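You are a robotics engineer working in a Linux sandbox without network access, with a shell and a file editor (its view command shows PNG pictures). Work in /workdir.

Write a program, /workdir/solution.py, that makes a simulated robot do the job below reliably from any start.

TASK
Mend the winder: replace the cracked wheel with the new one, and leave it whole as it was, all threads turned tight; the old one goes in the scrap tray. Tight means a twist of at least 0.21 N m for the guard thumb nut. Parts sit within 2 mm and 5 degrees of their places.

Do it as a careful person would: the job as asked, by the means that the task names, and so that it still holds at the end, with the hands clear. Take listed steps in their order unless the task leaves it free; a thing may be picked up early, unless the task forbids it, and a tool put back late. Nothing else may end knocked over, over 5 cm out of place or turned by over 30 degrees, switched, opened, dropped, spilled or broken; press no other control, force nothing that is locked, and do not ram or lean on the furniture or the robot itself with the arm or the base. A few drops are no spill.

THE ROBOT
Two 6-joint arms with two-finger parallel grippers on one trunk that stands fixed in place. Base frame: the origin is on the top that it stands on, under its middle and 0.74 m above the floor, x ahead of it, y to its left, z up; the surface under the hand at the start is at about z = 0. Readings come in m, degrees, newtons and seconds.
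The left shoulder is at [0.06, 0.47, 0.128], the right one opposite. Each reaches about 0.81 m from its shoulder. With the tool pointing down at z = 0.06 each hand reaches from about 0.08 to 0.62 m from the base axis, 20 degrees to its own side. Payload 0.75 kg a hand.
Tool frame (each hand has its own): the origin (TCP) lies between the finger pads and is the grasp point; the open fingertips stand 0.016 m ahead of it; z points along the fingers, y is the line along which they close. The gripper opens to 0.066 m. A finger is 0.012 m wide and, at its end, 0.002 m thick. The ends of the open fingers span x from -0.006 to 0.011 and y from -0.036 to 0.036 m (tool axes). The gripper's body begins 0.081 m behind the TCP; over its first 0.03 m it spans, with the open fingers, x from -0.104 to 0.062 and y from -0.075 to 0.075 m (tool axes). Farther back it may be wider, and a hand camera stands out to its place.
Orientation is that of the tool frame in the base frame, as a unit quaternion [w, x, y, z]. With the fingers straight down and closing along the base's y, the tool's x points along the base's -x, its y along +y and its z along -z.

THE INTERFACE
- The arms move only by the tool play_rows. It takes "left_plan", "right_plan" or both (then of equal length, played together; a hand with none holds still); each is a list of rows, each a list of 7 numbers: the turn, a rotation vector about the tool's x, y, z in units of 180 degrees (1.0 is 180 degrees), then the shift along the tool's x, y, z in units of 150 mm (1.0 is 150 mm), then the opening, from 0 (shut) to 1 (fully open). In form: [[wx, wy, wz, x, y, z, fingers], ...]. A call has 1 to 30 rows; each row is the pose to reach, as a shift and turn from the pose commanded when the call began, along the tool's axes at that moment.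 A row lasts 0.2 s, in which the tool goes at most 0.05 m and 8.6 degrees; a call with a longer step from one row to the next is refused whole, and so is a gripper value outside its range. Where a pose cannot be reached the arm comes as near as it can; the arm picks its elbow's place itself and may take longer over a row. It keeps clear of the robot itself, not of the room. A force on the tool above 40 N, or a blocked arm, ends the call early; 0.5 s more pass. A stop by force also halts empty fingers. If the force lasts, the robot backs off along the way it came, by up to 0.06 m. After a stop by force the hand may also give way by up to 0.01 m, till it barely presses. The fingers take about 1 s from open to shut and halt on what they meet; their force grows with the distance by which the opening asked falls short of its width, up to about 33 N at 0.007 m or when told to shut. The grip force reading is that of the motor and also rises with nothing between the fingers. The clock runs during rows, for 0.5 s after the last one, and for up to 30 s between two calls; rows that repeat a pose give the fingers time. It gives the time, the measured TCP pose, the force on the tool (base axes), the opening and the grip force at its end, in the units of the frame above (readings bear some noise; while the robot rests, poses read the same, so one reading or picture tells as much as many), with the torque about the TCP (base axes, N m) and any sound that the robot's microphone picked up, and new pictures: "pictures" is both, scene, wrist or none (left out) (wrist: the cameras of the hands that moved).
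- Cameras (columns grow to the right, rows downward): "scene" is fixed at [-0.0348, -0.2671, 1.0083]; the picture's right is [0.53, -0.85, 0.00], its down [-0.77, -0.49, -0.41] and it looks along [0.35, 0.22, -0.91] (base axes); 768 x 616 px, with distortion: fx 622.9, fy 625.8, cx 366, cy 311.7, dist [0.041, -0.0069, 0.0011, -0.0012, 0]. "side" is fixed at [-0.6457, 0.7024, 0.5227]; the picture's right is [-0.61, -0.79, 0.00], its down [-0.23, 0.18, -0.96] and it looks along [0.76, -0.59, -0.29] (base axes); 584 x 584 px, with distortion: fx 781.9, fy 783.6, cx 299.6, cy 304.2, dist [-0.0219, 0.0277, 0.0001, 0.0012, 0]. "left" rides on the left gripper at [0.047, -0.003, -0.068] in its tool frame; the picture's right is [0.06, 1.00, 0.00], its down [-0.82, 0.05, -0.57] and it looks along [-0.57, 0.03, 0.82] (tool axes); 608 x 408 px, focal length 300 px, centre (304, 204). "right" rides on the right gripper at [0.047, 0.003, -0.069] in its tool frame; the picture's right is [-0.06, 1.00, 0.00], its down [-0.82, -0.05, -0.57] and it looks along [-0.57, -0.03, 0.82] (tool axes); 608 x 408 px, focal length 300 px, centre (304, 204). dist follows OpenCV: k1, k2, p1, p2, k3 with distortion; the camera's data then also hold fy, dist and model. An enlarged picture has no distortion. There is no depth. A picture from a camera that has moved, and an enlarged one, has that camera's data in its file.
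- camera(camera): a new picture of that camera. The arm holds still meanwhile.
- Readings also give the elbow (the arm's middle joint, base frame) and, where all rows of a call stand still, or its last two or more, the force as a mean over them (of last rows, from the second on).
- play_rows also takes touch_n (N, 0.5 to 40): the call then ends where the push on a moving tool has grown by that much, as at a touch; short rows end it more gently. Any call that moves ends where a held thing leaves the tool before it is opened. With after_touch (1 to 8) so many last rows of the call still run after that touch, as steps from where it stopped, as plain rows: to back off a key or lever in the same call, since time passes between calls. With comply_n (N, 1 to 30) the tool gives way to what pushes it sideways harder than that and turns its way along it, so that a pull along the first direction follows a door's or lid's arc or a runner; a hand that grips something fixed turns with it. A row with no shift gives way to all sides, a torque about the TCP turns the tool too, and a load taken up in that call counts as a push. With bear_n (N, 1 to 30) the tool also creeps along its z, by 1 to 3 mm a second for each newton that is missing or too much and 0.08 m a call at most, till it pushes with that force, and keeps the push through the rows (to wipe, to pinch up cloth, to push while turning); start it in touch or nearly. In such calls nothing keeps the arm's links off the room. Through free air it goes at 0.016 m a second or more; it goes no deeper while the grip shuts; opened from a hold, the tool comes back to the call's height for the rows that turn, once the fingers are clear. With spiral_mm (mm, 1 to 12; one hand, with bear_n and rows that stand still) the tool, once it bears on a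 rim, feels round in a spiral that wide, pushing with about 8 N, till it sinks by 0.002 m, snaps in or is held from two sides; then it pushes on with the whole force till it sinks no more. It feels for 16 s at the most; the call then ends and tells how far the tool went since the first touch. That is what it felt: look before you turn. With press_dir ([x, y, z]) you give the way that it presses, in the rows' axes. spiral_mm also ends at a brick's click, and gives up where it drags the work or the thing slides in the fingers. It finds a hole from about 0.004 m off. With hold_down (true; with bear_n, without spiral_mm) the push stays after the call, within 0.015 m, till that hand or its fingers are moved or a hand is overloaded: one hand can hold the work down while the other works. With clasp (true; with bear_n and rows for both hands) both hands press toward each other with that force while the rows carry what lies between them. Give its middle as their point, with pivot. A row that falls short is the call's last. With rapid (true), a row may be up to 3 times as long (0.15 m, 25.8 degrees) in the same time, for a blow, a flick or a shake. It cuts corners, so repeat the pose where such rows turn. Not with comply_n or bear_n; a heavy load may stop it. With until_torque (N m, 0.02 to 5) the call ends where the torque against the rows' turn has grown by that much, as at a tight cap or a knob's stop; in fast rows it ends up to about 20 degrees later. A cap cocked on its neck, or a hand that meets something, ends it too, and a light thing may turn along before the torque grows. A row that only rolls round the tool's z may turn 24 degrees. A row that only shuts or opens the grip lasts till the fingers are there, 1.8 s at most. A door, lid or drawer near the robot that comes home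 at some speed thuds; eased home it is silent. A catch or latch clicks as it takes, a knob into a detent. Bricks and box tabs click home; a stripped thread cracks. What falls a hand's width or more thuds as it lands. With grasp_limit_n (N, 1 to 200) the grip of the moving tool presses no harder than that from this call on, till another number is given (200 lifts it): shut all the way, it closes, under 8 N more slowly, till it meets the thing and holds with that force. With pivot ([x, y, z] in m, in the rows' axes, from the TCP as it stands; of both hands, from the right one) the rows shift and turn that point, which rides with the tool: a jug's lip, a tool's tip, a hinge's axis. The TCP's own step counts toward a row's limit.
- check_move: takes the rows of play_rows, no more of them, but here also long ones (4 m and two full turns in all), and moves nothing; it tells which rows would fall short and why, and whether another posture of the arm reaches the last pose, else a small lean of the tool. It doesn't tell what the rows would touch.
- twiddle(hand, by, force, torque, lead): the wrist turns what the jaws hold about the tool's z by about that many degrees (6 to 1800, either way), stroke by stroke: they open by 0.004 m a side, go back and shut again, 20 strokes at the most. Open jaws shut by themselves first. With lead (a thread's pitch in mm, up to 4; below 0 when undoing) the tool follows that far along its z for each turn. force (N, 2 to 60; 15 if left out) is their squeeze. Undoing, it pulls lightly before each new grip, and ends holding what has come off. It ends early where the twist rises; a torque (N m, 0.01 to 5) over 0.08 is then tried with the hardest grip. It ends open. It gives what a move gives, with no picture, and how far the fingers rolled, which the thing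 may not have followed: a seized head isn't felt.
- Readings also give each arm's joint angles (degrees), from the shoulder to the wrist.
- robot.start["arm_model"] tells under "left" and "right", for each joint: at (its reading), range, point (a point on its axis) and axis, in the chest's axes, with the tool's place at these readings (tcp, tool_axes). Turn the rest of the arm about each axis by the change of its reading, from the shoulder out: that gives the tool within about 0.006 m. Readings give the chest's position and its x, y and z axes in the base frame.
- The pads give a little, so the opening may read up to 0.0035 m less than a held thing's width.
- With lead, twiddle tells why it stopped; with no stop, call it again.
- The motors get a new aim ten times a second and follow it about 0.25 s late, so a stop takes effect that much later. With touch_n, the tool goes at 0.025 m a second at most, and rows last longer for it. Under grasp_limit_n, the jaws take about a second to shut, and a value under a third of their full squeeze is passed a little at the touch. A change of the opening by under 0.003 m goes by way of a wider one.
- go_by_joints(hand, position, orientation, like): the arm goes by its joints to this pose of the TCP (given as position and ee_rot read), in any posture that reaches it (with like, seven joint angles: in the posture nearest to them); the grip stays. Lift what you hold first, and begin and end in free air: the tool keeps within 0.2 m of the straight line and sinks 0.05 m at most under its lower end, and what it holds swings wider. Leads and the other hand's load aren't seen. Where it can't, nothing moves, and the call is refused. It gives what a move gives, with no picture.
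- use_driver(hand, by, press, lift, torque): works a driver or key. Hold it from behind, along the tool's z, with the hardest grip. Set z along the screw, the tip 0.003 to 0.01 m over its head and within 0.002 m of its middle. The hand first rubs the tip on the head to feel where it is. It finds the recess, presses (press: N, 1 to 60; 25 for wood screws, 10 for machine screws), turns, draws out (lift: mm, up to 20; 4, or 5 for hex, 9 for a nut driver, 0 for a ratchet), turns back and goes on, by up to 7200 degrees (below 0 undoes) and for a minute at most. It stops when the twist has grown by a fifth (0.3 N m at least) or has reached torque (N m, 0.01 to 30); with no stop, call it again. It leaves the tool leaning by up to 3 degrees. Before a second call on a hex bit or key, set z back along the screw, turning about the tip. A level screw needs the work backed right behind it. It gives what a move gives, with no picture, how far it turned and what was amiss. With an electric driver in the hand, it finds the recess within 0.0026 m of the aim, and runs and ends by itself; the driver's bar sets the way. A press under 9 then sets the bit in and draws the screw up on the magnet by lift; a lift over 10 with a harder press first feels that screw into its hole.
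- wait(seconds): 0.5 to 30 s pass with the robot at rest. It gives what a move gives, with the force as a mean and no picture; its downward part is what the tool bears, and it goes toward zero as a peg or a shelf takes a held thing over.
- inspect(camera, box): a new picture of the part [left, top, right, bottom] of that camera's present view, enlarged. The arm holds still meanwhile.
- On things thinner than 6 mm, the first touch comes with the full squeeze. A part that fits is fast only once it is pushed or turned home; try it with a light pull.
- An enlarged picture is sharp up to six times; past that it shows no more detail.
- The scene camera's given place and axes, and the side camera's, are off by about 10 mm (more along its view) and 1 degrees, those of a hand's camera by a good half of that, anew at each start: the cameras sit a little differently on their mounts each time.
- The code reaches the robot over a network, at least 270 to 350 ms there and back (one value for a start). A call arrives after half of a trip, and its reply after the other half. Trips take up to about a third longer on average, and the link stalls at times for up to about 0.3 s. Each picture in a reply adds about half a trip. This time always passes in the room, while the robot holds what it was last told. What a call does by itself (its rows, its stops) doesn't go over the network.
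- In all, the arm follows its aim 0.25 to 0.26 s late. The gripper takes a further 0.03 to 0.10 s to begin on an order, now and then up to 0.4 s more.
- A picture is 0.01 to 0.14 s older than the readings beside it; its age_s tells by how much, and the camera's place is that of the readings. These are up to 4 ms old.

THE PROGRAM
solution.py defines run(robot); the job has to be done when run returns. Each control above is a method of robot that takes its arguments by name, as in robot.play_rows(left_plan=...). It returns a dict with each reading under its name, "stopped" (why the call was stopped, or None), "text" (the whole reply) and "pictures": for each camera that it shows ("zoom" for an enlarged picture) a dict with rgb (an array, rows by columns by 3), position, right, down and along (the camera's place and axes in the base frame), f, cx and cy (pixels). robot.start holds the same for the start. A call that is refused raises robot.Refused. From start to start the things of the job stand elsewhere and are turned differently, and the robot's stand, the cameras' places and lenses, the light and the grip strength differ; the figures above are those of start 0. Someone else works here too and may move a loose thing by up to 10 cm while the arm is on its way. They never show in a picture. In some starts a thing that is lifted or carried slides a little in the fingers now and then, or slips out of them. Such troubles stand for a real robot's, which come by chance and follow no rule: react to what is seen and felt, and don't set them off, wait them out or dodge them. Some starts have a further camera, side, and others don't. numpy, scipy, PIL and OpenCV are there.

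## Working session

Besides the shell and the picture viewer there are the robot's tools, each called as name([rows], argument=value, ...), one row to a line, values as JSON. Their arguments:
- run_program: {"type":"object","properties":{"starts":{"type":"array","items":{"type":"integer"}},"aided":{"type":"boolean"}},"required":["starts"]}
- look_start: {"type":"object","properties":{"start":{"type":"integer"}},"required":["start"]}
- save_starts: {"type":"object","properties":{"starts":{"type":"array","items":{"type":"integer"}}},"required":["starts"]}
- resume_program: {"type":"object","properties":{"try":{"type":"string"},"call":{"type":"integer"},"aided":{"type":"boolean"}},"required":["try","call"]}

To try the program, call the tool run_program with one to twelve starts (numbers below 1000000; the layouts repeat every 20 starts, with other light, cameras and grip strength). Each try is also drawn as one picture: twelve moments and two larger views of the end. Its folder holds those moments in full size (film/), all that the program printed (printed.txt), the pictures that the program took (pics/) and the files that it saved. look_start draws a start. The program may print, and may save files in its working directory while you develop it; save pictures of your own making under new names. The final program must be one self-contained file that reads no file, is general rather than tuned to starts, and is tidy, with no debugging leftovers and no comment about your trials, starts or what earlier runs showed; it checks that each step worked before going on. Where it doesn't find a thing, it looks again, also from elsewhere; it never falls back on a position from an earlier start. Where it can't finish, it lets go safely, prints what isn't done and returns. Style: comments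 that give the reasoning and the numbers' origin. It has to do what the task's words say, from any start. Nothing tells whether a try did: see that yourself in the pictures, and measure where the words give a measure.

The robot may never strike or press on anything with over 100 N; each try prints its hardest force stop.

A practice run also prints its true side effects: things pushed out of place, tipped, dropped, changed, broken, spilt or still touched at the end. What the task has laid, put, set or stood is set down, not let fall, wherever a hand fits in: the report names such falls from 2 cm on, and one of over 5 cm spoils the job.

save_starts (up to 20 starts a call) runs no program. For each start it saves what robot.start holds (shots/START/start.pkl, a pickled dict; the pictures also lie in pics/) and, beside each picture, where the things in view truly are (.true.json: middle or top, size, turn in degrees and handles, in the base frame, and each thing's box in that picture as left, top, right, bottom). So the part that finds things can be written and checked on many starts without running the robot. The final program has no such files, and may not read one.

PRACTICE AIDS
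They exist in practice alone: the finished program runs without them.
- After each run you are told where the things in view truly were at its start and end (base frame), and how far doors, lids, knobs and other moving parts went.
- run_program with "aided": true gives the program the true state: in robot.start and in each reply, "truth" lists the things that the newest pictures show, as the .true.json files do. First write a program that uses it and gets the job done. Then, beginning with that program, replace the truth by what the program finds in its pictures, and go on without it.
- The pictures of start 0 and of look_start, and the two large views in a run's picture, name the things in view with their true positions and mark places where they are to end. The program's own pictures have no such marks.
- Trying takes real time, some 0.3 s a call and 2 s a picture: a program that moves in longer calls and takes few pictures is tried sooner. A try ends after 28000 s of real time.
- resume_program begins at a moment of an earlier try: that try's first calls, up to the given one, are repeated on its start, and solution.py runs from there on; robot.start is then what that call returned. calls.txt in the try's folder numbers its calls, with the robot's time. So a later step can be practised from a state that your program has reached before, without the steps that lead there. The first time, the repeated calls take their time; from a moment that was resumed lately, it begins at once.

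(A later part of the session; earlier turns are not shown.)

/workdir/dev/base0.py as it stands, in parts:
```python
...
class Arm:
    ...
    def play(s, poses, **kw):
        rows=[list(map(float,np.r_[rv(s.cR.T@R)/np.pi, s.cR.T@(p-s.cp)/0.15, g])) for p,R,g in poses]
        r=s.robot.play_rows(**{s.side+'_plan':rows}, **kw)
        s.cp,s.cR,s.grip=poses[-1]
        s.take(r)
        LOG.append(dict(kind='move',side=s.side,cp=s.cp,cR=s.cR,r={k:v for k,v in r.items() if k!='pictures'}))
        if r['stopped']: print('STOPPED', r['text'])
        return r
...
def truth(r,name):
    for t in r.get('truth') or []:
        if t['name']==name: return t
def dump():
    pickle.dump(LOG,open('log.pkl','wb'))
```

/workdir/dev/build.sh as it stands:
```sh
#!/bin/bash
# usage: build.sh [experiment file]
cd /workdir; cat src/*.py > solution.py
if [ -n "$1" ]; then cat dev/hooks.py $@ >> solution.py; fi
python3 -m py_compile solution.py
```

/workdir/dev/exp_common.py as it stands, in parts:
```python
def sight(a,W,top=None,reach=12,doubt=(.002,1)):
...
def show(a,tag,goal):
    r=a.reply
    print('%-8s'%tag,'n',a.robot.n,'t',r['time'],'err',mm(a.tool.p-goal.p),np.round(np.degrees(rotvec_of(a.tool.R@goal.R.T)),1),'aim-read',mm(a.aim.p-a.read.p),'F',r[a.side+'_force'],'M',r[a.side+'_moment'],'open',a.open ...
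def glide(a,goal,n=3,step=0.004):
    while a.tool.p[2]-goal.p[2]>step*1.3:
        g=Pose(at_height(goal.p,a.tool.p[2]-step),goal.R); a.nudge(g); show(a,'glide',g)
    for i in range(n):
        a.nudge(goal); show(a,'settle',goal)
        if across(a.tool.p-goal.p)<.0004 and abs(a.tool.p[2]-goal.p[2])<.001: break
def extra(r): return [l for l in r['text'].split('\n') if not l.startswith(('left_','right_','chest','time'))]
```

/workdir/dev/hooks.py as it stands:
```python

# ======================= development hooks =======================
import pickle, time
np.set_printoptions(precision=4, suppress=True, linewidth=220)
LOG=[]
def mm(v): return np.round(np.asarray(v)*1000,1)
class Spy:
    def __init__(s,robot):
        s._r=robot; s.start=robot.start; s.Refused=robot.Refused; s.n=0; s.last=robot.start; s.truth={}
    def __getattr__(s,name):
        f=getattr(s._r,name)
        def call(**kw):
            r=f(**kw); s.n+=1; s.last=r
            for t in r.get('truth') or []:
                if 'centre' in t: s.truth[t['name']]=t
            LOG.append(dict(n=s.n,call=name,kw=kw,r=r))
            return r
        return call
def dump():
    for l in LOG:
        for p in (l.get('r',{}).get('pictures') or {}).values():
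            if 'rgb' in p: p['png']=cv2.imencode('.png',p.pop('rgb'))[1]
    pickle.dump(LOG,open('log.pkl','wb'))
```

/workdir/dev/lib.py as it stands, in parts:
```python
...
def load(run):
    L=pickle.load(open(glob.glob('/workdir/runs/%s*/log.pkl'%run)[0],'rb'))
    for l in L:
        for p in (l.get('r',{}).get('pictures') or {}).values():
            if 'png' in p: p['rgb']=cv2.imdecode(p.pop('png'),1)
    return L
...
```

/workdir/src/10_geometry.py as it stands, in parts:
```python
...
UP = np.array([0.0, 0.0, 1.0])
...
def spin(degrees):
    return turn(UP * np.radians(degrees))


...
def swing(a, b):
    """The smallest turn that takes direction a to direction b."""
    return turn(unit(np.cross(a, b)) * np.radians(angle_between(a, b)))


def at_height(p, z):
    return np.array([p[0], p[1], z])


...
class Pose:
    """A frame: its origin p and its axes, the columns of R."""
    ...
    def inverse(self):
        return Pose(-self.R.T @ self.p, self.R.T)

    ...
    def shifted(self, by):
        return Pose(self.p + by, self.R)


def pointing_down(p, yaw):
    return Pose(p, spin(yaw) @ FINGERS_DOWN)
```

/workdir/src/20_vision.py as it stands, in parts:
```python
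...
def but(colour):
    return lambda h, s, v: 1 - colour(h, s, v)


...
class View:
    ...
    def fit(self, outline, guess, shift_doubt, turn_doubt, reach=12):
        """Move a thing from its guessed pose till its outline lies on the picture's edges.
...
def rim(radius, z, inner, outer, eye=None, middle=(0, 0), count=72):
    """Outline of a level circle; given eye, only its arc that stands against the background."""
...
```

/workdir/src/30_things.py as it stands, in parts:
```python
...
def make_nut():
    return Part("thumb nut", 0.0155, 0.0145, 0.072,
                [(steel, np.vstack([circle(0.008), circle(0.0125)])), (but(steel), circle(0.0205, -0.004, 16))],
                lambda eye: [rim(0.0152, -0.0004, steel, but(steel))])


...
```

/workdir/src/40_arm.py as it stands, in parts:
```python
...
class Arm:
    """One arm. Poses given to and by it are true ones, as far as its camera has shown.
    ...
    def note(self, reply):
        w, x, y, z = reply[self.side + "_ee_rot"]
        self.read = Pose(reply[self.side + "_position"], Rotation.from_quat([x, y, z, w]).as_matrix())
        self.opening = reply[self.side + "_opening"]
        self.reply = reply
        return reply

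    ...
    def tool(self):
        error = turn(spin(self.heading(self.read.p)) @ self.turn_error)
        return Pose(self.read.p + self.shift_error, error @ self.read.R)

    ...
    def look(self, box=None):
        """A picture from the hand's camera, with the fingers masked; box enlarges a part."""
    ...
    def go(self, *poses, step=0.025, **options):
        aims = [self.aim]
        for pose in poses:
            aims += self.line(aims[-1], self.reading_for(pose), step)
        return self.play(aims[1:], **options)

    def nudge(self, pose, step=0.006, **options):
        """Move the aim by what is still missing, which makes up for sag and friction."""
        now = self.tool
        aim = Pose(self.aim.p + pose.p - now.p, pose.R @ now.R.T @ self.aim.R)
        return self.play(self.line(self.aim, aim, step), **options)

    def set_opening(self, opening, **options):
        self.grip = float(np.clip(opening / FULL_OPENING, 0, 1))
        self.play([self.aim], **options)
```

View /workdir/view/m.jpg

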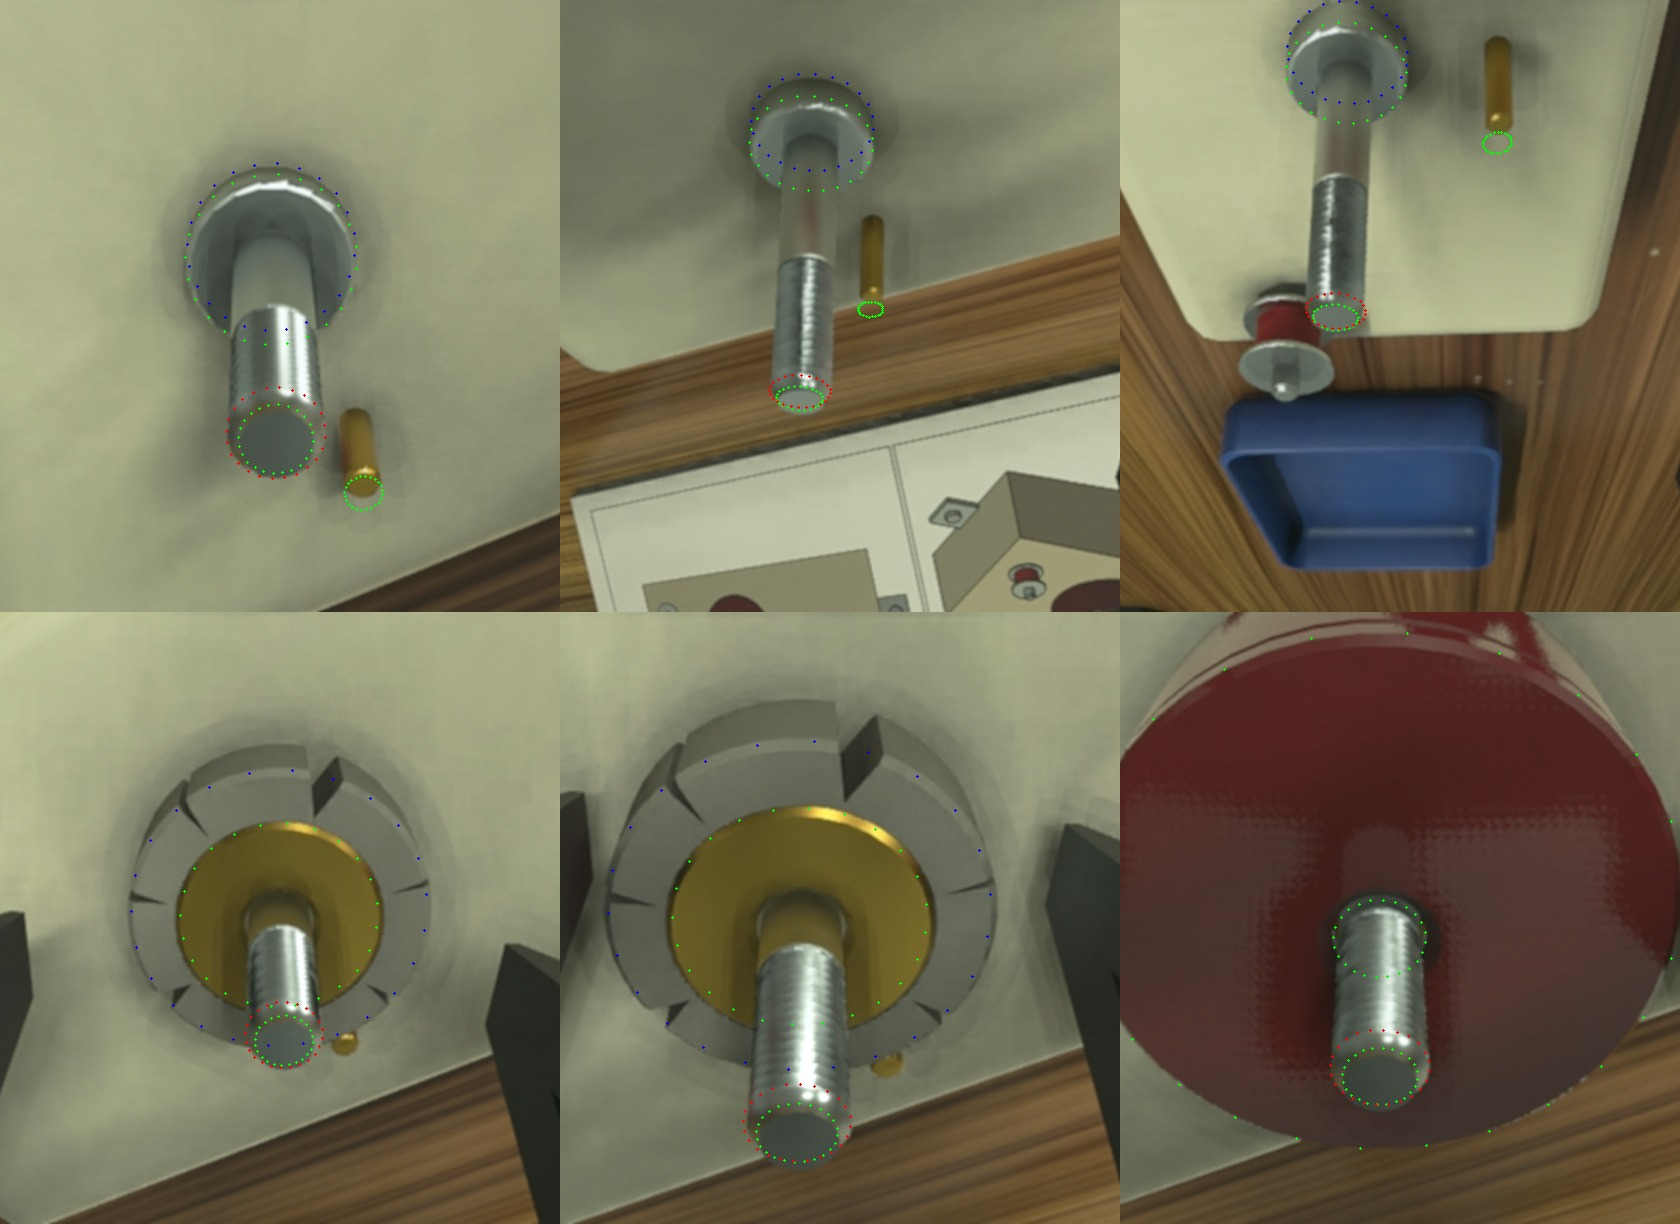

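```bash
cd /workdir; sed -n 66,80p runs/008_start0/calls.txt | cut -c1-200; cat > dev/exp3.py <<'E'
def run(robot):
    robot=Spy(robot)
    try: main(robot)
    finally: dump()
def roll(a,deg,rise=0,per=23.5,**kw):
    n=int(abs(deg)/per)+1
    return a.play([a.aim@Pose((0,0,-rise*k/n),spin(-deg*k/n)) for k in range(1,n+1)],**kw)
def main(robot):
    import os
    print(os.getcwd(), os.path.exists('/workdir/shots/0/start.pkl'), sorted(robot.start))
    now=robot.start
    robot.start=pickle.load(open('/workdir/shots/0/start.pkl','rb'))
    W=Pose((.295,.08,0))
    a=Arm(robot,'left'); nut=make_nut()
    L=pickle.load(open('/workdir/runs/008_start0/log.pkl','rb'))
    a.mount.p[:]=[.0476,-.004,-.0711]; a.calibrated=True
    a.shift_error=np.array([-3.8,-2.7,0])/1000; a.turn_error=np.radians([-1.89,-1.5,1.34])
    a.note(robot.wait(seconds=.5)); a.aim=a.read; a.grip=0
    P=lambda z,d=(0,0): pointing_down(W.p+[*d,z],-30)
    a.go(P(.135)); sight(a,W,None)
    v=a.look([152,82,456,286])
    got,share=v.fit(nut.outline,Pose(a.tool.p-[0,0,.004]),.003,.5,reach=24)
    held=a.tool.inverse()@got; print('held',mm(held.p),share,mm(got.p-W.p),robot.truth.get('guard thumb nut'))
    def T(z): 
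        R=swing(a.tool.R[:,2],-UP)@a.tool.R
        return Pose(at_height(W.p,z)-R@held.p,R)
    def tr(): a.look(); t=robot.truth.get('guard thumb nut'); print('   truth',t and (t['centre'],t['yaw'],t['tilt']))
    glide(a,T(.0925+.0145+.003)); tr()
    for z in np.arange(.107,.085,-.003):
        a.nudge(T(max(z,(a.tool@held).p[2]-.003))); show(a,'down',T(z)); print(extra(a.reply))
        if a.reply['left_force'][2]>9: break
    tr()
    z=(a.tool@held).p[2]
    for i in range(12):
        ok=roll(a,-150-a.roll(a.read),-.00125*300/360,until_torque=.15); show(a,'turned',T(z)); print(round(a.roll(a.read)),extra(a.reply)); tr()
        if not ok: break
        a.set_opening(.04); roll(a,150-a.roll(a.read)); show(a,'back',T(z)); a.set_opening(0); show(a,'shut',T(z))
    a.note(robot.wait(seconds=1)); show(a,'wait',T(z))
    a.set_opening(.04); roll(a,60-a.roll(a.read)); show(a,'back',T(z)); a.set_opening(0); show(a,'shut',T(z))
    for i in range(14):
        roll(a,-3); show(a,'tighten',T(z)); print('lag',round(a.roll(a.read)-a.roll(a.aim),1),round(a.roll(a.read),1),extra(a.reply)); tr()
        if abs(a.reply['left_moment'][2])>.42: break
    a.set_opening(.05); show(a,'open',T(z)); a.go(T(.14)); tr()
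E
dev/build.sh dev/exp_common.py dev/exp3.py
```

```text
66 126.1 s camera
67 129.9 s play_rows
68 131.1 s play_rows
69 134.7 s play_rows
70 136.2 s play_rows
71 136.5 s camera
72 137.0 s inspect
73 138.2 s play_rows
74 142.4 s play_rows
75 142.7 s camera
76 143.2 s inspect
77 146.4 s play_rows
78 146.7 s camera
79 147.2 s inspect
80 148.4 s play_rows
```

resume_program(try="008_start0", call=74, aided=true)

```text
start 0: the program ran to its end; ended at 265 s after 92 calls; force stops 0; side effects: none; picture: runs/009_start0/film.png
truly, at the start (base frame, m): new wheel middle [0.298, 0.292, 0.007], turned 17.0 degrees; wheel guard middle [0.295, 0.08, 0.059], turned -90.0 degrees; guard thumb nut middle [0.295, 0.08, 0.079], turned -90.0 degrees; scrap tray top [0.275, -0.16, 0.004], turned -90.0 degrees; leaflet middle [0.547, 0.097, 0.133], turned -87.0 degrees; flask cup middle [0.615, -0.46, 0.232], turned -90.0 degrees; vacuum flask middle [0.615, -0.46, 0.127], turned -90.0 degrees; scrap tray middle [0.275, -0.16, 0.013], turned -90.0 degrees
truly, at the end (base frame, m): new wheel middle [0.298, 0.292, 0.007], turned 17.0 degrees; wheel guard middle [0.294, 0.08, 0.059], turned -102.0 degrees; guard thumb nut middle [0.295, 0.08, 0.079], turned -69.0 degrees; cracked wheel middle [0.295, 0.08, 0.058], turned -90.0 degrees; scrap tray top [0.275, -0.16, 0.004], turned -90.0 degrees; leaflet middle [0.547, 0.097, 0.133], turned -87.0 degrees; scrap tray middle [0.275, -0.16, 0.013], turned -90.0 degrees; flask cup middle [0.615, -0.46, 0.232], turned -90.0 degrees; vacuum flask middle [0.615, -0.46, 0.127], turned -90.0 degrees
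, 0.1] open 0.0281 33.4 
lag 1.7 42.9 ["left joints allow a turn about the tool's z of: [210.0, -130.0]"]
   truth ([0.295, 0.08, 0.08], -48.0, 0)
tighten  n 74 t 249.9 err [  1.3   0.4 -16.2] [-0.   0.2  0. ] aim-read [-0.4 -1.2  0.1] F [-0.4, 1.2, 2.5] M [-0.13, 0.09, 0.13] open 0.0281 33.0 
lag 1.8 40.0 ["left joints allow a turn about the tool's z of: [210.0, -130.0]"]
   truth ([0.295, 0.08, 0.08], -51.0, 0)
tighten  n 76 t 251.5 err [  1.3   0.3 -16.2] [-0.   0.1 -0. ] aim-read [-0.4 -1.2  0.1] F [-0.9, 0.5, 2.9] M [0.08, 0.08, 0.17] open 0.0281 32.9 
lag 1.9 37.1 ["left joints allow a turn about the tool's z of: [210.0, -130.0]"]
   truth ([0.295, 0.08, 0.08], -53.0, 0)
tighten  n 78 t 253.0 err [  1.2   0.3 -16.2] [-0.2  0.2 -0. ] aim-read [-0.4 -1.2  0.1] F [-3.3, 4.1, 0.1] M [-0.23, -0.09, 0.12] open 0.0281 32.8 
lag 2.2 34.4 ["left joints allow a turn about the tool's z of: [210.0, -140.0]"]
   truth ([0.295, 0.08, 0.08], -56.0, 0)
tighten  n 80 t 254.6 err [  1.2   0.3 -16.2] [-0.   0.1 -0. ] aim-read [-0.4 -1.2  0.1] F [0.5, 0.4, 1.3] M [0.05, 0.06, 0.15] open 0.0281 33.2 
lag 2.2 31.4 ["left joints allow a turn about the tool's z of: [200.0, -140.0]"]
   truth ([0.295, 0.08, 0.079], -59.0, 0)
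tighten  n 82 t 256.2 err [  1.3   0.2 -16.2] [-0.   0.2  0. ] aim-read [-0.5 -1.2  0.1] F [-1.9, 3.0, 1.2] M [0.07, 0.05, 0.18] open 0.0281 33.2 
lag 2.5 28.7 ["left joints allow a turn about the tool's z of: [200.0, -140.0]"]
   truth ([0.295, 0.08, 0.079], -61.0, 0)
tighten  n 84 t 257.7 err [  1.3   0.2 -16.2] [-0.1  0.1 -0. ] aim-read [-0.6 -1.2  0.1] F [-2.9, 4.1, -0.8] M [-0.17, -0.08, 0.21] open 0.0281 32.5 
lag 2.5 25.7 ["left joints allow a turn about the tool's z of: [200.0, -150.0]"]
   truth ([0.295, 0.08, 0.079], -64.0, 0)
tighten  n 86 t 259.2 err [  1.3   0.  -16.2] [-0.2  0.1 -0. ] aim-read [-0.6 -1.1  0.1] F [-1.1, 1.6, 0.0] M [0.0, -0.06, 0.23] open 0.028 33.1 
lag 2.5 22.7 ["left joints allow a turn about the tool's z of: [190.0, -150.0]"]
   truth ([0.295, 0.08, 0.079], -66.0, 0)
tighten  n 88 t 260.7 err [  1.4   0.  -16.2] [-0.   0.1  0. ] aim-read [-0.7 -1.1  0.1] F [-1.0, 1.3, -0.8] M [-0.11, 0.02, 0.24] open 0.028 32.8 
lag 2.6 19.8 ["left joints allow a turn about the tool's z of: [190.0, -150.0]"]
   truth ([0.295, 0.08, 0.079], -69.0, 0)
open     n 90 t 262.6 err [  0.2  -1.  -16.1] [-0.3  0.   0. ] aim-read [ 0.4 -0.1  0. ] F [-1.0, 1.0, -1.5] M [-0.13, -0.1, -0.02] open 0.0504 0.0 
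   truth ([0.295, 0.08, 0.079], -69.0, 0)
```

```bash
cd /workdir; head -c 9000 runs/009_start0/printed.txt | sed -e 's/left joints allow a turn about the tool.s z of//' | cut -c1-230
```

```text
/workdir/runs/009_start0 True ['arm_model', 'chest axes', 'chest position', "", 'left_ee_rot', 'left_elbow', 'left_force', 'left_grip_force', 'left_joint angles', 'left_moment', 'left_opening', 'left_position', 'pictures', 'right_
sight n 3 share 0.69 moved [0.9 0.6 0.6] [-0.24 -0.15  0.42] E [-2.9 -2.1  0.6] [-1.88 -1.79  1.75] tool [  1.9  -0.  134.4]
held [-1.  -0.2 10.9] 0.56 [  2.7  -0.7 123.5] {'name': 'guard thumb nut', 'centre': [0.297, 0.079, 0.117], 'size': [0.029, 0.029, 0.015], 'yaw': -59.0, 'tilt': 3, 'foot_top_z': [0.108, 0.125]}
glide    n 5 t 142.3 err [ 0.6 -0.3 -0.9] [-0.1 -0.1 -0.4] aim-read [-1.6  0.9  2.1] F [4.0, -5.8, -0.8] M [-0.01, 0.0, 0.0] open 0.0282 33.4 
glide    n 6 t 143.3 err [-0.1 -0.2  2.6] [-0.1 -0.1 -0.1] aim-read [-1.4  1.1 -0.5] F [2.9, -6.2, 0.4] M [0.1, 0.12, 0.0] open 0.0282 33.1 
glide    n 7 t 144.4 err [-0.2 -0.   1.4] [-0.2 -0.   0.4] aim-read [-1.2  1.1 -1.9] F [2.3, -4.2, 1.4] M [0.09, 0.07, -0.03] open 0.0282 32.7 
settle   n 8 t 145.4 err [-0.1 -0.1  4.1] [-0.3 -0.1  0.1] aim-read [-1.   1.2 -6. ] F [0.4, -0.6, 1.1] M [0.09, 0.1, 0.03] open 0.0282 33.0 
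settle   n 9 t 146.5 err [0.9 0.3 2.1] [-0.2 -0.4  0. ] aim-read [-1.9  0.9 -8. ] F [-0.4, 0.0, 1.6] M [-0.01, 0.02, -0.02] open 0.0282 33.1 
settle   n 10 t 147.6 err [-0.9 -0.6 -1.9] [ 0.2  0.1 -0.4] aim-read [-1.   1.5 -6.1] F [-1.4, 2.5, -1.1] M [-0.09, -0.08, 0.02] open 0.0282 32.9 
   truth ([0.293, 0.079, 0.101], -59.0, 4)
down     n 12 t 149.1 err [-1.  -1.   0.2] [ 0.2  0.1 -0. ] aim-read [ 0.1  2.5 -6.2] F [-0.4, -1.6, 1.0] M [0.1, 0.12, 0.0] open 0.0282 33.0 
[": [200.0, -140.0]"]
down     n 13 t 150.2 err [ 0.6  0.1 -0. ] [ 0. -0.  0.] aim-read [-0.5  2.4 -6. ] F [0.6, -2.6, 2.4] M [0.09, 0.07, 0.04] open 0.0282 32.2 
[": [200.0, -140.0]"]
down     n 14 t 151.2 err [0.7 0.6 1.2] [-0.1 -0.1  0. ] aim-read [-1.1  1.8 -7.2] F [0.2, -1.3, 1.6] M [0.13, 0.05, 0.02] open 0.0282 33.3 
[": [200.0, -140.0]"]
down     n 15 t 152.3 err [ 1.1 -0.2  3.2] [-0.2 -0.2  0. ] aim-read [-2.2  2.  -9.2] F [0.6, -0.9, 1.8] M [0.13, 0.13, 0.01] open 0.0282 32.9 
[": [200.0, -140.0]"]
down     n 16 t 153.3 err [0.4 0.3 2.8] [-0.2 -0.2  0. ] aim-read [-2.5  1.7 -8.8] F [0.7, -0.3, 1.7] M [0.11, 0.09, 0.01] open 0.0282 32.7 
[": [200.0, -140.0]"]
down     n 17 t 154.5 err [0.5 0.4 1.7] [0.2 0.1 0. ] aim-read [-3.   1.4 -7.7] F [-0.1, 1.2, 1.3] M [-0.06, 0.02, -0.02] open 0.0282 33.3 
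[": [200.0, -140.0]"]
down     n 18 t 155.5 err [0.5 0.4 4.6] [ 0.2 -0.   0. ] aim-read [ -3.4   1.  -10.6] F [0.5, 0.2, 8.0] M [0.1, 0.1, -0.02] open 0.0282 33.4 
[": [200.0, -140.0]"]
down     n 19 t 156.5 err [0.4 0.4 7.6] [ 0.2  0.1 -0. ] aim-read [ -3.8   0.6 -13.6] F [-1.5, 4.4, 13.4] M [0.11, 0.19, -0.02] open 0.0282 32.7 
[": [200.0, -140.0]"]
   truth ([0.295, 0.08, 0.087], -59.0, 0)
turned   n 21 t 159.5 err [ 0.6  0.9 -0.7] [-0.6 -0.4 -0. ] aim-read [ -5.7   1.4 -13.9] F [1.3, 1.3, 8.6] M [0.04, 0.03, 0.04] open 0.0282 33.4 
-149 [": [20.0, -320.0]"]
   truth ([0.295, 0.08, 0.086], 125.0, 0)
back     n 24 t 164.7 err [-3.5  0.2 -8.3] [0.1 0.4 0. ] aim-read [-0.6  2.5 -6.3] F [-1.7, 2.7, 0.0] M [-0.11, -0.07, -0.02] open 0.0401 0.0 
shut     n 25 t 166.1 err [ 0.8  1.5 -8.3] [-0.1 -0.  -0. ] aim-read [-4.9  1.2 -6.3] F [3.5, -1.9, 3.0] M [0.05, 0.15, -0.06] open 0.0279 33.4 
turned   n 26 t 169.5 err [ 0.   1.3 -9.3] [-0.1 -0.1 -0. ] aim-read [-5.1  1.1 -6.4] F [1.0, -1.0, 1.1] M [0.15, -0.12, 0.01] open 0.0279 32.7 
-149 [": [20.0, -320.0]"]
   truth ([0.295, 0.08, 0.085], -174.0, 0)
back     n 29 t 174.7 err [-3.   0.8 -9.6] [ 0.2  0.3 -0. ] aim-read [-1.1  2.  -6.1] F [0.2, -0.3, 1.3] M [0.04, 0.11, 0.01] open 0.0403 0.0 
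shut     n 30 t 175.9 err [ 0.8  2.  -9.9] [-0.1  0.1 -0. ] aim-read [-4.9  0.8 -5.8] F [2.1, -1.1, 1.0] M [0.02, 0.07, -0.01] open 0.0282 32.8 
turned   n 31 t 179.7 err [ -0.2   1.3 -10.5] [-0.1  0.1 -0. ] aim-read [-4.8  1.1 -6.2] F [0.6, 0.7, -0.4] M [-0.04, -0.16, 0.08] open 0.0282 32.9 
-150 [": [20.0, -320.0]"]
   truth ([0.295, 0.08, 0.084], -114.0, 0)
back     n 34 t 184.9 err [ -3.6   2.  -11.4] [ 0.4  0.4 -0. ] aim-read [-0.5  0.8 -5.3] F [-2.2, 2.3, -0.9] M [-0.04, 0.0, -0.02] open 0.0401 0.1 
shut     n 35 t 186.2 err [  0.9   4.1 -11.8] [0.4 0.3 0. ] aim-read [-5.  -1.3 -4.9] F [-0.5, 3.2, 0.0] M [-0.14, -0.16, -0.04] open 0.0284 33.1 
turned   n 36 t 190.5 err [ -2.1   2.3 -12.6] [ 0.4  0.4 -0. ] aim-read [-3.   0.2 -5.1] F [0.3, 0.9, 5.2] M [-0.03, -0.18, 0.04] open 0.0286 33.0 
-149 [": [20.0, -320.0]"]
   truth ([0.295, 0.08, 0.083], -51.0, 0)
back     n 39 t 195.7 err [ -3.    1.5 -12.6] [ 0.3  0.4 -0. ] aim-read [-1.1  1.4 -5.1] F [-1.5, 0.8, 0.1] M [-0.12, -0.08, -0.05] open 0.0406 0.1 
shut     n 40 t 196.9 err [  0.7   3.1 -12.7] [ 0.2  0.2 -0. ] aim-read [-4.8 -0.2 -5. ] F [1.6, 0.3, 0.0] M [-0.02, -0.02, 0.0] open 0.0288 32.8 
turned   n 41 t 200.8 err [ -1.5   2.  -13.7] [0.2 0.2 0. ] aim-read [-3.6  0.6 -5.1] F [1.4, 0.3, 1.0] M [-0.12, -0.2, 0.04] open 0.0288 32.9 
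-149 [": [20.0, -320.0]"]
   truth ([0.295, 0.08, 0.082], 13.0, 0)
back     n 44 t 205.9 err [ -2.7   1.2 -14. ] [ 0.2  0.3 -0. ] aim-read [-1.4  1.8 -4.8] F [0.4, -0.6, -0.2] M [-0.07, 0.01, 0.01] open 0.0397 0.2 
shut     n 45 t 207.2 err [  0.7   2.5 -14.1] [ 0.2  0.2 -0. ] aim-read [-4.8  0.5 -4.7] F [2.1, -0.9, 0.9] M [-0.05, -0.08, 0.01] open 0.0288 32.5 
turned   n 46 t 211.4 err [ -0.7   1.5 -14.7] [0.2 0.2 0. ] aim-read [-4.4  1.1 -5.1] F [2.3, 0.2, 0.6] M [-0.01, -0.14, 0.02] open 0.0288 33.0 
-149 [": [20.0, -320.0]"]
   truth ([0.295, 0.08, 0.081], 78.0, 0)
back     n 49 t 216.6 err [ -2.6   1.3 -15.2] [0.3 0.3 0. ] aim-read [-1.5  1.7 -4.6] F [0.7, -1.7, 1.7] M [0.02, 0.03, 0.04] open 0.04 0.0 
shut     n 50 t 217.9 err [  0.6   2.9 -15.2] [0.3 0.1 0. ] aim-read [-4.7  0.1 -4.6] F [2.2, -0.5, 0.4] M [-0.03, -0.02, 0.0] open 0.0286 32.9 
turned   n 51 t 221.8 err [ -0.8   1.8 -15.9] [0.3 0.1 0. ] aim-read [-4.2  0.9 -5. ] F [2.5, -1.5, 1.5] M [-0.04, -0.07, 0.02] open 0.0286 33.4 
-150 [": [20.0, -320.0]"]
   truth ([0.295, 0.08, 0.08], 146.0, 0)
back     n 54 t 227.1 err [ -3.8   0.8 -15.8] [0.3 0.5 0. ] aim-read [-0.3  2.3 -5.1] F [-0.6, 0.1, 0.3] M [-0.02, -0.02, 0.0] open 0.0398 0.1 
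shut     n 55 t 228.4 err [  0.9   3.1 -15.9] [0.3 0.2 0. ] aim-read [-5. -0. -5.] F [2.2, -0.8, 0.9] M [0.02, -0.04, 0.02] open 0.0282 33.0 
turned   n 56 t 232.7 err [ -0.7  -1.1 -16.1] [-0.2  0.1  0. ] aim-read [0. 0. 0.] F [1.3, -1.7, 2.8] M [0.08, 0.23, -0.09] open 0.028 32.7 stopped in row 10 (left hand): the torque grew by the amount asked; the commanded pose is 
-63 [": [110.0, -230.0]", 'stopped in row 10 (left hand): the torque grew by the amount asked; the commanded pose is now the measured one']
   truth ([0.295, 0.08, 0.08], -31.0, 0)
wait     n 58 t 234.9 err [ -0.7  -1.  -16.1] [-0.3  0.1 -0. ] aim-read [ 0.  -0.1  0. ] F [1.6, -1.1, 2.6] M [0.21, 0.25, -0.02] open 0.028 32.9 
back     n 60 t 238.4 err [  1.2  -1.2 -15.9] [-0.4  0.  -0. ] aim-read [-0.2  0.7 -0.2] F [0.8, -1.8, -0.1] M [-0.04, -0.05, -0.02] open 0.0401 0.0 
shut     n 61 t 239.7 err [  1.3   0.6 -16.2] [-0.1  0.2 -0. ] aim-read [-0.3 -1.1  0.1] F [-0.7, 1.0, 1.2] M [-0.05, 0.02, -0.02] open 0.0286 32.8 
tighten  n 62 t 240.7 err [  1.3   0.6 -16.2] [-0.1  0.1  0. ] aim-read [-0.3 -1.1  0.1] F [-0.4, 1.0, 2.8] M [-0.09, 0.01, 0.05] open 0.0286 32.7 
lag 1.5 57.7 [": [230.0, -110.0]"]
   truth ([0.295, 0.08, 0.08], -33.0, 0)
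tighten  n 64 t 242.3 err [  1.3   0.5 -16.2] [-0.1  0.2  0. ] aim-read [-0.3 -1.1  0.1] F [0.2, 0.8, 3.3] M [-0.01, 0.06, 0.08] open 0.0281 32.5 
lag 1.4 54.6 [": [230.0, -120.0]"]
   truth ([0.295, 0.08, 0.08], -36.0, 0)
tighten  n 66 t 243.8 err [  1.3   0.5 -16.2] [-0.1  0.1  0. ] aim-read [-0.3 -1.1  0.1] F [-1.6, 6.7, -0.5] M [-0.29, -0.1, 0.07] open 0.0281 33.0 
lag 1.4 51.6 [": [220.0, -120.0]"]
   truth ([0.295, 0.08, 0.08], -39.0, 0)
tighten  n 68 t 245.3
```

```bash
cd /workdir; tail -8 runs/009_start0/calls.txt; cat > dev/exp_res.py <<'E'
def run(robot):
    robot=Spy(robot)
    try: main(robot)
    finally: dump()
def roll(a,deg,rise=0,per=23.5,**kw):
    n=int(abs(deg)/per)+1
    return a.play([a.aim@Pose((0,0,-rise*k/n),spin(-deg*k/n)) for k in range(1,n+1)],**kw)
def resumed(robot):
    robot.start=pickle.load(open('/workdir/shots/0/start.pkl','rb'))
    W=Pose((.295,.08,0))
    a=Arm(robot,'left')
    a.mount.p[:]=[.0476,-.004,-.0711]; a.calibrated=True
    a.shift_error=np.array([-3.8,-2.7,0])/1000; a.turn_error=np.radians([-1.89,-1.5,1.34])
    a.note(robot.wait(seconds=.5)); a.aim=a.read; a.grip=0
    return a,W
def extra(r): return [l for l in r['text'].split('\n') if not l.startswith(('left','right','chest','time','stopped'))]
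E
cat > dev/exp4.py <<'E'
def main(robot):
    a,W=resumed(robot)
    def tr(): a.look(); t=robot.truth.get('guard thumb nut'); return t and t['yaw']
    for i in range(16):
        roll(a,-10); m=a.reply['left_moment'][2]; a.note(robot.wait(seconds=1))
        print('M',m,a.reply['left_moment'][2],'lag',round(a.roll(a.read)-a.roll(a.aim),1),round(a.roll(a.read),1),extra(a.reply),tr())
        if a.roll(a.read)<-160: break
    a.set_opening(.05); print(tr())
E
dev/build.sh dev/exp_common.py dev/exp_res.py dev/exp4.py
```

```text
159 258.0 s camera
160 259.2 s play_rows
161 259.5 s camera
162 260.7 s play_rows
163 261.0 s camera
164 262.6 s play_rows
165 264.0 s play_rows
166 264.4 s camera
```

resume_program(try="009_start0", call=162, aided=true)

```text
start 0: the program ran to its end; ended at 314 s after 51 calls; force stops 0; side effects: bw guard is still touched; picture: runs/010_start0/film.png
truly, at the start (base frame, m): new wheel middle [0.298, 0.292, 0.007], turned 17.0 degrees; wheel guard middle [0.295, 0.08, 0.059], turned -90.0 degrees; guard thumb nut middle [0.295, 0.08, 0.079], turned -90.0 degrees; scrap tray top [0.275, -0.16, 0.004], turned -90.0 degrees; leaflet middle [0.547, 0.097, 0.133], turned -87.0 degrees; flask cup middle [0.615, -0.46, 0.232], turned -90.0 degrees; vacuum flask middle [0.615, -0.46, 0.127], turned -90.0 degrees; scrap tray middle [0.275, -0.16, 0.013], turned -90.0 degrees
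truly, at the end (base frame, m): new wheel middle [0.298, 0.292, 0.007], turned 17.0 degrees; wheel guard middle [0.294, 0.08, 0.059], turned -81.0 degrees; guard thumb nut middle [0.295, 0.08, 0.079], turned -134.0 degrees; scrap tray top [0.275, -0.16, 0.004], turned -90.0 degrees; leaflet middle [0.547, 0.097, 0.133], turned -87.0 degrees; scrap tray middle [0.275, -0.16, 0.013], turned -90.0 degrees; flask cup middle [0.615, -0.46, 0.232], turned -90.0 degrees; vacuum flask middle [0.615, -0.46, 0.127], turned -90.0 degrees
M 0.39 0.3 lag -0.2 16.3 [] -91.0
M 0.45 0.32 lag -0.0 6.5 [] -101.0
M 0.28 0.29 lag -0.4 -3.9 [] -103.0
M 0.49 0.36 lag 0.2 -13.3 [] -106.0
M 0.56 0.39 lag 0.3 -23.2 [] -112.0
M 0.42 0.34 lag 0.1 -33.3 [] -114.0
M 0.5 0.37 lag 0.2 -43.3 [] -116.0
M 0.25 0.19 lag -1.2 -54.6 [] -122.0
M 0.41 0.36 lag -0.2 -63.6 [] -123.0
M 0.66 0.45 lag 0.6 -72.8 [] -131.0
M 0.36 -0.05 lag -2.8 -86.2 [] -134.0
M 0.21 0.22 lag -0.9 -94.3 [] -134.0
M 0.0 -0.06 lag -2.7 -106.1 [] -134.0
M -0.02 -0.01 lag -2.5 -116.0 [] -134.0
M 0.16 0.21 lag -1.4 -124.8 [] -134.0
M 0.19 0.16 lag -1.7 -135.2 [] -134.0
-134.0
```

```bash
cd /workdir; cat > dev/exp5.py <<'E'
def main(robot):
    a,W=resumed(robot)
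    P=lambda z,d=(0,0): pointing_down(W.p+[*d,z],-30)
    def tr(): a.look(); t=robot.truth.get('cracked wheel'); print('   truth',t and (t['centre'],t['tilt']))
    def held():
        v=a.look([152,82,456,286])
        got,share=v.fit(lambda eye:[rim(.0129,0,yellow,but(yellow))],Pose(a.tool.p-[0,0,.004]),.003,.5,reach=24)
        h=a.tool.inverse()@got; print('held',mm(h.p),'%.2f'%share,mm(got.p-W.p)); return h
    def bear(n,rows,**kw):
        t=a.reply['time']
        r=a.note(robot.play_rows(left_plan=[[0,0,0,0,0,0,0]]*rows,bear_n=n,press_dir=list(a.tool.R.T@-UP),**kw)); print('  bear',round(r['time']-t,1),r['stopped'],extra(r))
    for off,kw in ((0,{}),(.002,{}),(.0035,{}),(.0035,dict(spiral_mm=5))):
        a.go(P(.135)); sight(a,W,None); h=held()
        T=lambda z: Pose(at_height(W.p,z)+[0,off,0]-P(0).R@h.p,P(0).R)
        print('=== off',off,kw)
        a.go(T(.118)); glide(a,T(.0925+.013+.003),1); tr()
        bear(5,20,**kw); show(a,'bear',T(.0645)); tr()
        a.aim=a.read
        a.note(robot.wait(seconds=.5)); show(a,'wait',T(.0645))
        a.play([a.aim.shifted(UP*.01*k) for k in range(1,8)]); show(a,'up',T(.0645))
    d=(-.1,-.02)
    for kw in (dict(touch_n=3),dict(bear_n=3)):
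        a.go(P(.135),P(.135,d),P(.04,d)); show(a,'over',P(.0175,d))
        if 'touch_n' in kw: a.go(P(.005,d),step=.003,**kw); print(a.reply['stopped'],extra(a.reply))
        else: bear(3,12); a.aim=a.read
        show(a,'touch',P(.0175,d)); tr(); held()
        a.note(robot.wait(seconds=.5)); show(a,'wait',P(.0175,d))
        a.play([a.aim]); show(a,'same',P(.0175,d))
E
dev/build.sh dev/exp_common.py dev/exp_res.py dev/exp5.py
```

```text
(no output)
```

resume_program(try="008_start0", call=168, aided=true)

```text
start 0: the program ran to its end; ended at 329 s after 60 calls; force stops 0; side effects: bw worn is still touched; picture: runs/011_start0/film.png
truly, at the start (base frame, m): new wheel middle [0.298, 0.292, 0.007], turned 17.0 degrees; wheel guard middle [0.295, 0.08, 0.059], turned -90.0 degrees; guard thumb nut middle [0.295, 0.08, 0.079], turned -90.0 degrees; scrap tray top [0.275, -0.16, 0.004], turned -90.0 degrees; leaflet middle [0.547, 0.097, 0.133], turned -87.0 degrees; flask cup middle [0.615, -0.46, 0.232], turned -90.0 degrees; vacuum flask middle [0.615, -0.46, 0.127], turned -90.0 degrees; scrap tray middle [0.275, -0.16, 0.013], turned -90.0 degrees
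truly, at the end (base frame, m): new wheel middle [0.298, 0.292, 0.007], turned 17.0 degrees; wheel guard middle [0.199, 0.234, 0.013], turned -93.0 degrees; guard thumb nut middle [0.196, 0.148, 0.008], turned -58.0 degrees; cracked wheel middle [0.194, 0.059, 0.011], turned -93.0 degrees; scrap tray top [0.275, -0.16, 0.004], turned -90.0 degrees; scrap tray middle [0.275, -0.16, 0.013], turned -90.0 degrees; flask cup middle [0.615, -0.46, 0.232], turned -90.0 degrees; leaflet middle [0.547, 0.097, 0.133], turned -87.0 degrees; vacuum flask middle [0.615, -0.46, 0.127], turned -90.0 degrees
.4 -5.8] [0.1 0.5 0.2] aim-read [0.8 1.1 7.9] F [1.9, -4.9, 0.7] M [0.11, 0.01, 0.01] open 0.0366 33.2 
settle   n 43 t 286.8 err [ 1.4  1.4 -2.6] [0.4 0.2 0.2] aim-read [-0.6 -0.3 10.6] F [2.2, -4.1, -0.1] M [0.1, 0.08, 0.0] open 0.0366 33.2 
   truth ([0.297, 0.084, 0.099], 1)
  bear 18.2 None ['the left tool went since the first touch: [-0.0066, -0.0012, -0.0001]']
bear     n 45 t 305.0 err [-5.1 -0.2 40.8] [-0.6 -1.1  0.3] aim-read [ 5.9  1.3 11.2] F [-2.5, 6.0, 7.5] M [-0.14, -0.18, -0.03] open 0.0366 32.7 
   truth ([0.291, 0.082, 0.098], 1)
wait     n 47 t 306.8 err [-5.1 -0.3 40.8] [-0.6 -1.1  0.3] aim-read [0.  0.1 0. ] F [-1.7, 4.9, 7.5] M [-0.09, -0.18, 0.02] open 0.0366 32.6 
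up       n 48 t 309.0 err [-7.4 -1.7 90.1] [1.5 0.6 0. ] aim-read [ 2.3  1.5 20.7] F [0.3, -0.5, -3.8] M [-0.09, -0.08, -0.01] open 0.0366 32.8 
over     n 49 t 312.0 err [-3.5 -1.1 21.1] [ 0.3  0.7 -0.5] aim-read [3.5 1.1 1.4] F [0.0, -1.0, 1.9] M [0.08, 0.06, 0.01] open 0.0366 32.8 
stopped in row 9 (left hand): the force on the tool changed by as much as was asked; the commanded pose now lies on the row's line, as far along as the tool got []
touch    n 50 t 314.6 err [-3.5 -1.3  1.3] [ 0.2  0.5 -0.3] aim-read [0. 0. 0.] F [0.0, -2.9, 1.9] M [-0.05, -0.01, -0.02] open 0.0366 33.2 stopped in row 9 (left hand): the force on the tool changed by as much as was asked; the commanded pose now lies on the row's line, as far along as the tool got
   truth ([0.191, 0.057, 0.007], 0)
held [ 0.8 -0.9  5.2] 0.74 [-104.7  -21.6   13.5]
wait     n 53 t 316.9 err [-3.9 -0.5  1.5] [ 0.4  0.6 -0.4] aim-read [ 0.4 -0.8 -0.2] F [-0.1, -0.1, 0.0] M [-0.2, -0.04, 0.02] open 0.0366 33.5 
same     n 54 t 317.9 err [-3.9 -0.4  1.5] [ 0.5  0.5 -0.4] aim-read [ 0.4 -0.9 -0.2] F [0.5, -0.8, -0.5] M [-0.16, 0.01, -0.01] open 0.0366 33.0 
over     n 55 t 322.0 err [ 0.3 -1.4 27.6] [ 0.   0.2 -0.1] aim-read [-0.3  1.4 -5.1] F [-0.5, -1.1, 1.3] M [0.1, 0.13, 0.0] open 0.0366 33.6 
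  bear 3.3 None []
touch    n 56 t 325.3 err [ 0.1 -0.8  7.3] [ 0.1  0.3 -0.1] aim-read [0. 0. 0.] F [0.7, -0.7, 2.2] M [0.11, 0.06, 0.01] open 0.0366 33.2 
   truth ([0.194, 0.058, 0.012], 0)
held [ 0.9 -0.9  5.1] 0.69 [-101.1  -21.1   19.7]
wait     n 59 t 327.7 err [-0.  -0.5  6.6] [ 0.   0.2 -0.1] aim-read [ 0.1 -0.3  0.7] F [0.1, 0.1, 1.1] M [0.1, 0.06, 0.01] open 0.0366 32.6 
same     n 60 t 328.7 err [-0.1 -0.4  6.4] [ 0.   0.2 -0.1] aim-read [ 0.2 -0.4  0.9] F [0.2, -0.3, 1.6] M [0.12, 0.07, -0.03] open 0.0366 33.4
```

```bash
cd /workdir; grep -v -E "^glide|^sight" runs/011_start0/printed.txt | cut -c1-330
```

```text
held [ 0.9 -0.9  5. ] 0.69 [ -0.6   1.3 128.7]
=== off 0 {}
settle   n 11 t 243.9 err [ 0.3 -0.2  1.1] [ 0.  -0.1  0.3] aim-read [ -1.1   3.1 -14.3] F [0.7, -1.0, 1.8] M [0.09, 0.09, 0.02] open 0.0369 33.1 
   truth ([0.295, 0.08, 0.099], 1)
  bear 5.3 None []
bear     n 13 t 249.2 err [-0.4  0.5  2.1] [-0.2 -0.1  0.1] aim-read [-0.4  2.4 28.7] F [0.4, -1.0, 9.2] M [0.19, 0.01, 0.04] open 0.0369 33.6 
   truth ([0.295, 0.08, 0.058], 0)
wait     n 15 t 251.0 err [-0.4  0.5  2.1] [-0.2 -0.1  0.1] aim-read [0. 0. 0.] F [-1.0, -1.5, 8.3] M [0.16, 0.03, 0.02] open 0.0369 32.5 
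up       n 16 t 253.2 err [-2.2  4.3 53.6] [ 1.6  1.1 -0.1] aim-read [ 1.8 -3.8 18.5] F [-0.5, -0.2, -3.3] M [-0.09, -0.06, 0.0] open 0.0369 32.7 
held [ 0.8 -0.9  5.3] 0.76 [ -1.1   2.3 117.2]
=== off 0.002 {}
settle   n 21 t 257.3 err [ 0.1  0.3 -1.7] [ 0.2  0.3 -0.4] aim-read [ 1.1 -1.8 11.2] F [4.1, -5.7, 0.6] M [0.14, 0.06, 0.0] open 0.0369 33.4 
   truth ([0.296, 0.082, 0.099], 1)
  bear 5.3 None []
bear     n 23 t 262.6 err [-0.5 -1.3 17. ] [-1.1 -0.2 -0.7] aim-read [ 1.7 -0.2 36.5] F [-1.0, -1.9, 3.5] M [0.11, 0.06, 0.04] open 0.0369 32.9 
   truth ([0.295, 0.08, 0.074], 1)
wait     n 25 t 264.4 err [-0.5 -1.2 16.5] [-1.1 -0.2 -0.7] aim-read [ 0.  -0.1  0.5] F [-0.6, -1.8, 2.7] M [0.09, 0.09, -0.01] open 0.0369 32.8 
up       n 26 t 266.6 err [-0.6  1.7 69.2] [ 0.8  0.9 -0.6] aim-read [ 0.1 -3.  17.8] F [0.6, -1.6, -4.6] M [-0.1, -0.01, 0.03] open 0.0366 32.7 
held [ 1.  -0.9  5. ] 0.69 [  1.7   2.3 129.2]
=== off 0.0035 {}
settle   n 32 t 271.7 err [0.6 0.7 0.4] [ 0.1 -0.2 -0.2] aim-read [-3.1 -3.6  0.3] F [1.0, -0.9, 2.3] M [0.12, 0.08, 0.01] open 0.0366 32.8 
   truth ([0.296, 0.083, 0.101], 0)
  bear 5.3 None []
bear     n 34 t 277.0 err [ 0.2  0.4 42.3] [-0.2 -0.3 -0.4] aim-read [-2.7 -3.3  2.4] F [0.7, 0.6, 8.2] M [0.06, 0.1, 0.01] open 0.0366 32.8 
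   truth ([0.296, 0.083, 0.099], 0)
wait     n 36 t 278.9 err [ 0.2  0.4 42.3] [-0.2 -0.3 -0.4] aim-read [0. 0. 0.] F [0.0, 1.1, 8.8] M [0.06, 0.13, 0.02] open 0.0366 32.6 
up       n 37 t 281.1 err [-1.   0.7 93.9] [ 1.7  1.2 -0.8] aim-read [ 1.2 -0.3 18.4] F [0.4, -0.8, -3.8] M [-0.1, -0.1, 0.0] open 0.0366 33.2 
held [ 0.9 -0.9  5.2] 0.78 [ -1.2  -0.9 127.6]
=== off 0.0035 {'spiral_mm': 5}
settle   n 43 t 286.8 err [ 1.4  1.4 -2.6] [0.4 0.2 0.2] aim-read [-0.6 -0.3 10.6] F [2.2, -4.1, -0.1] M [0.1, 0.08, 0.0] open 0.0366 33.2 
   truth ([0.297, 0.084, 0.099], 1)
  bear 18.2 None ['the left tool went since the first touch: [-0.0066, -0.0012, -0.0001]']
bear     n 45 t 305.0 err [-5.1 -0.2 40.8] [-0.6 -1.1  0.3] aim-read [ 5.9  1.3 11.2] F [-2.5, 6.0, 7.5] M [-0.14, -0.18, -0.03] open 0.0366 32.7 
   truth ([0.291, 0.082, 0.098], 1)
wait     n 47 t 306.8 err [-5.1 -0.3 40.8] [-0.6 -1.1  0.3] aim-read [0.  0.1 0. ] F [-1.7, 4.9, 7.5] M [-0.09, -0.18, 0.02] open 0.0366 32.6 
up       n 48 t 309.0 err [-7.4 -1.7 90.1] [1.5 0.6 0. ] aim-read [ 2.3  1.5 20.7] F [0.3, -0.5, -3.8] M [-0.09, -0.08, -0.01] open 0.0366 32.8 
over     n 49 t 312.0 err [-3.5 -1.1 21.1] [ 0.3  0.7 -0.5] aim-read [3.5 1.1 1.4] F [0.0, -1.0, 1.9] M [0.08, 0.06, 0.01] open 0.0366 32.8 
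stopped in row 9 (left hand): the force on the tool changed by as much as was asked; the commanded pose now lies on the row's line, as far along as the tool got []
touch    n 50 t 314.6 err [-3.5 -1.3  1.3] [ 0.2  0.5 -0.3] aim-read [0. 0. 0.] F [0.0, -2.9, 1.9] M [-0.05, -0.01, -0.02] open 0.0366 33.2 stopped in row 9 (left hand): the force on the tool changed by as much as was asked; the commanded pose now lies on the row's line, as far along as the tool got
   truth ([0.191, 0.057, 0.007], 0)
held [ 0.8 -0.9  5.2] 0.74 [-104.7  -21.6   13.5]
wait     n 53 t 316.9 err [-3.9 -0.5  1.5] [ 0.4  0.6 -0.4] aim-read [ 0.4 -0.8 -0.2] F [-0.1, -0.1, 0.0] M [-0.2, -0.04, 0.02] open 0.0366 33.5 
same     n 54 t 317.9 err [-3.9 -0.4  1.5] [ 0.5  0.5 -0.4] aim-read [ 0.4 -0.9 -0.2] F [0.5, -0.8, -0.5] M [-0.16, 0.01, -0.01] open 0.0366 33.0 
over     n 55 t 322.0 err [ 0.3 -1.4 27.6] [ 0.   0.2 -0.1] aim-read [-0.3  1.4 -5.1] F [-0.5, -1.1, 1.3] M [0.1, 0.13, 0.0] open 0.0366 33.6 
  bear 3.3 None []
touch    n 56 t 325.3 err [ 0.1 -0.8  7.3] [ 0.1  0.3 -0.1] aim-read [0. 0. 0.] F [0.7, -0.7, 2.2] M [0.11, 0.06, 0.01] open 0.0366 33.2 
   truth ([0.194, 0.058, 0.012], 0)
held [ 0.9 -0.9  5.1] 0.69 [-101.1  -21.1   19.7]
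wait     n 59 t 327.7 err [-0.  -0.5  6.6] [ 0.   0.2 -0.1] aim-read [ 0.1 -0.3  0.7] F [0.1, 0.1, 1.1] M [0.1, 0.06, 0.01] open 0.0366 32.6 
same     n 60 t 328.7 err [-0.1 -0.4  6.4] [ 0.   0.2 -0.1] aim-read [ 0.2 -0.4  0.9] F [0.2, -0.3, 1.6] M [0.12, 0.07, -0.03] open 0.0366 33.4 
```

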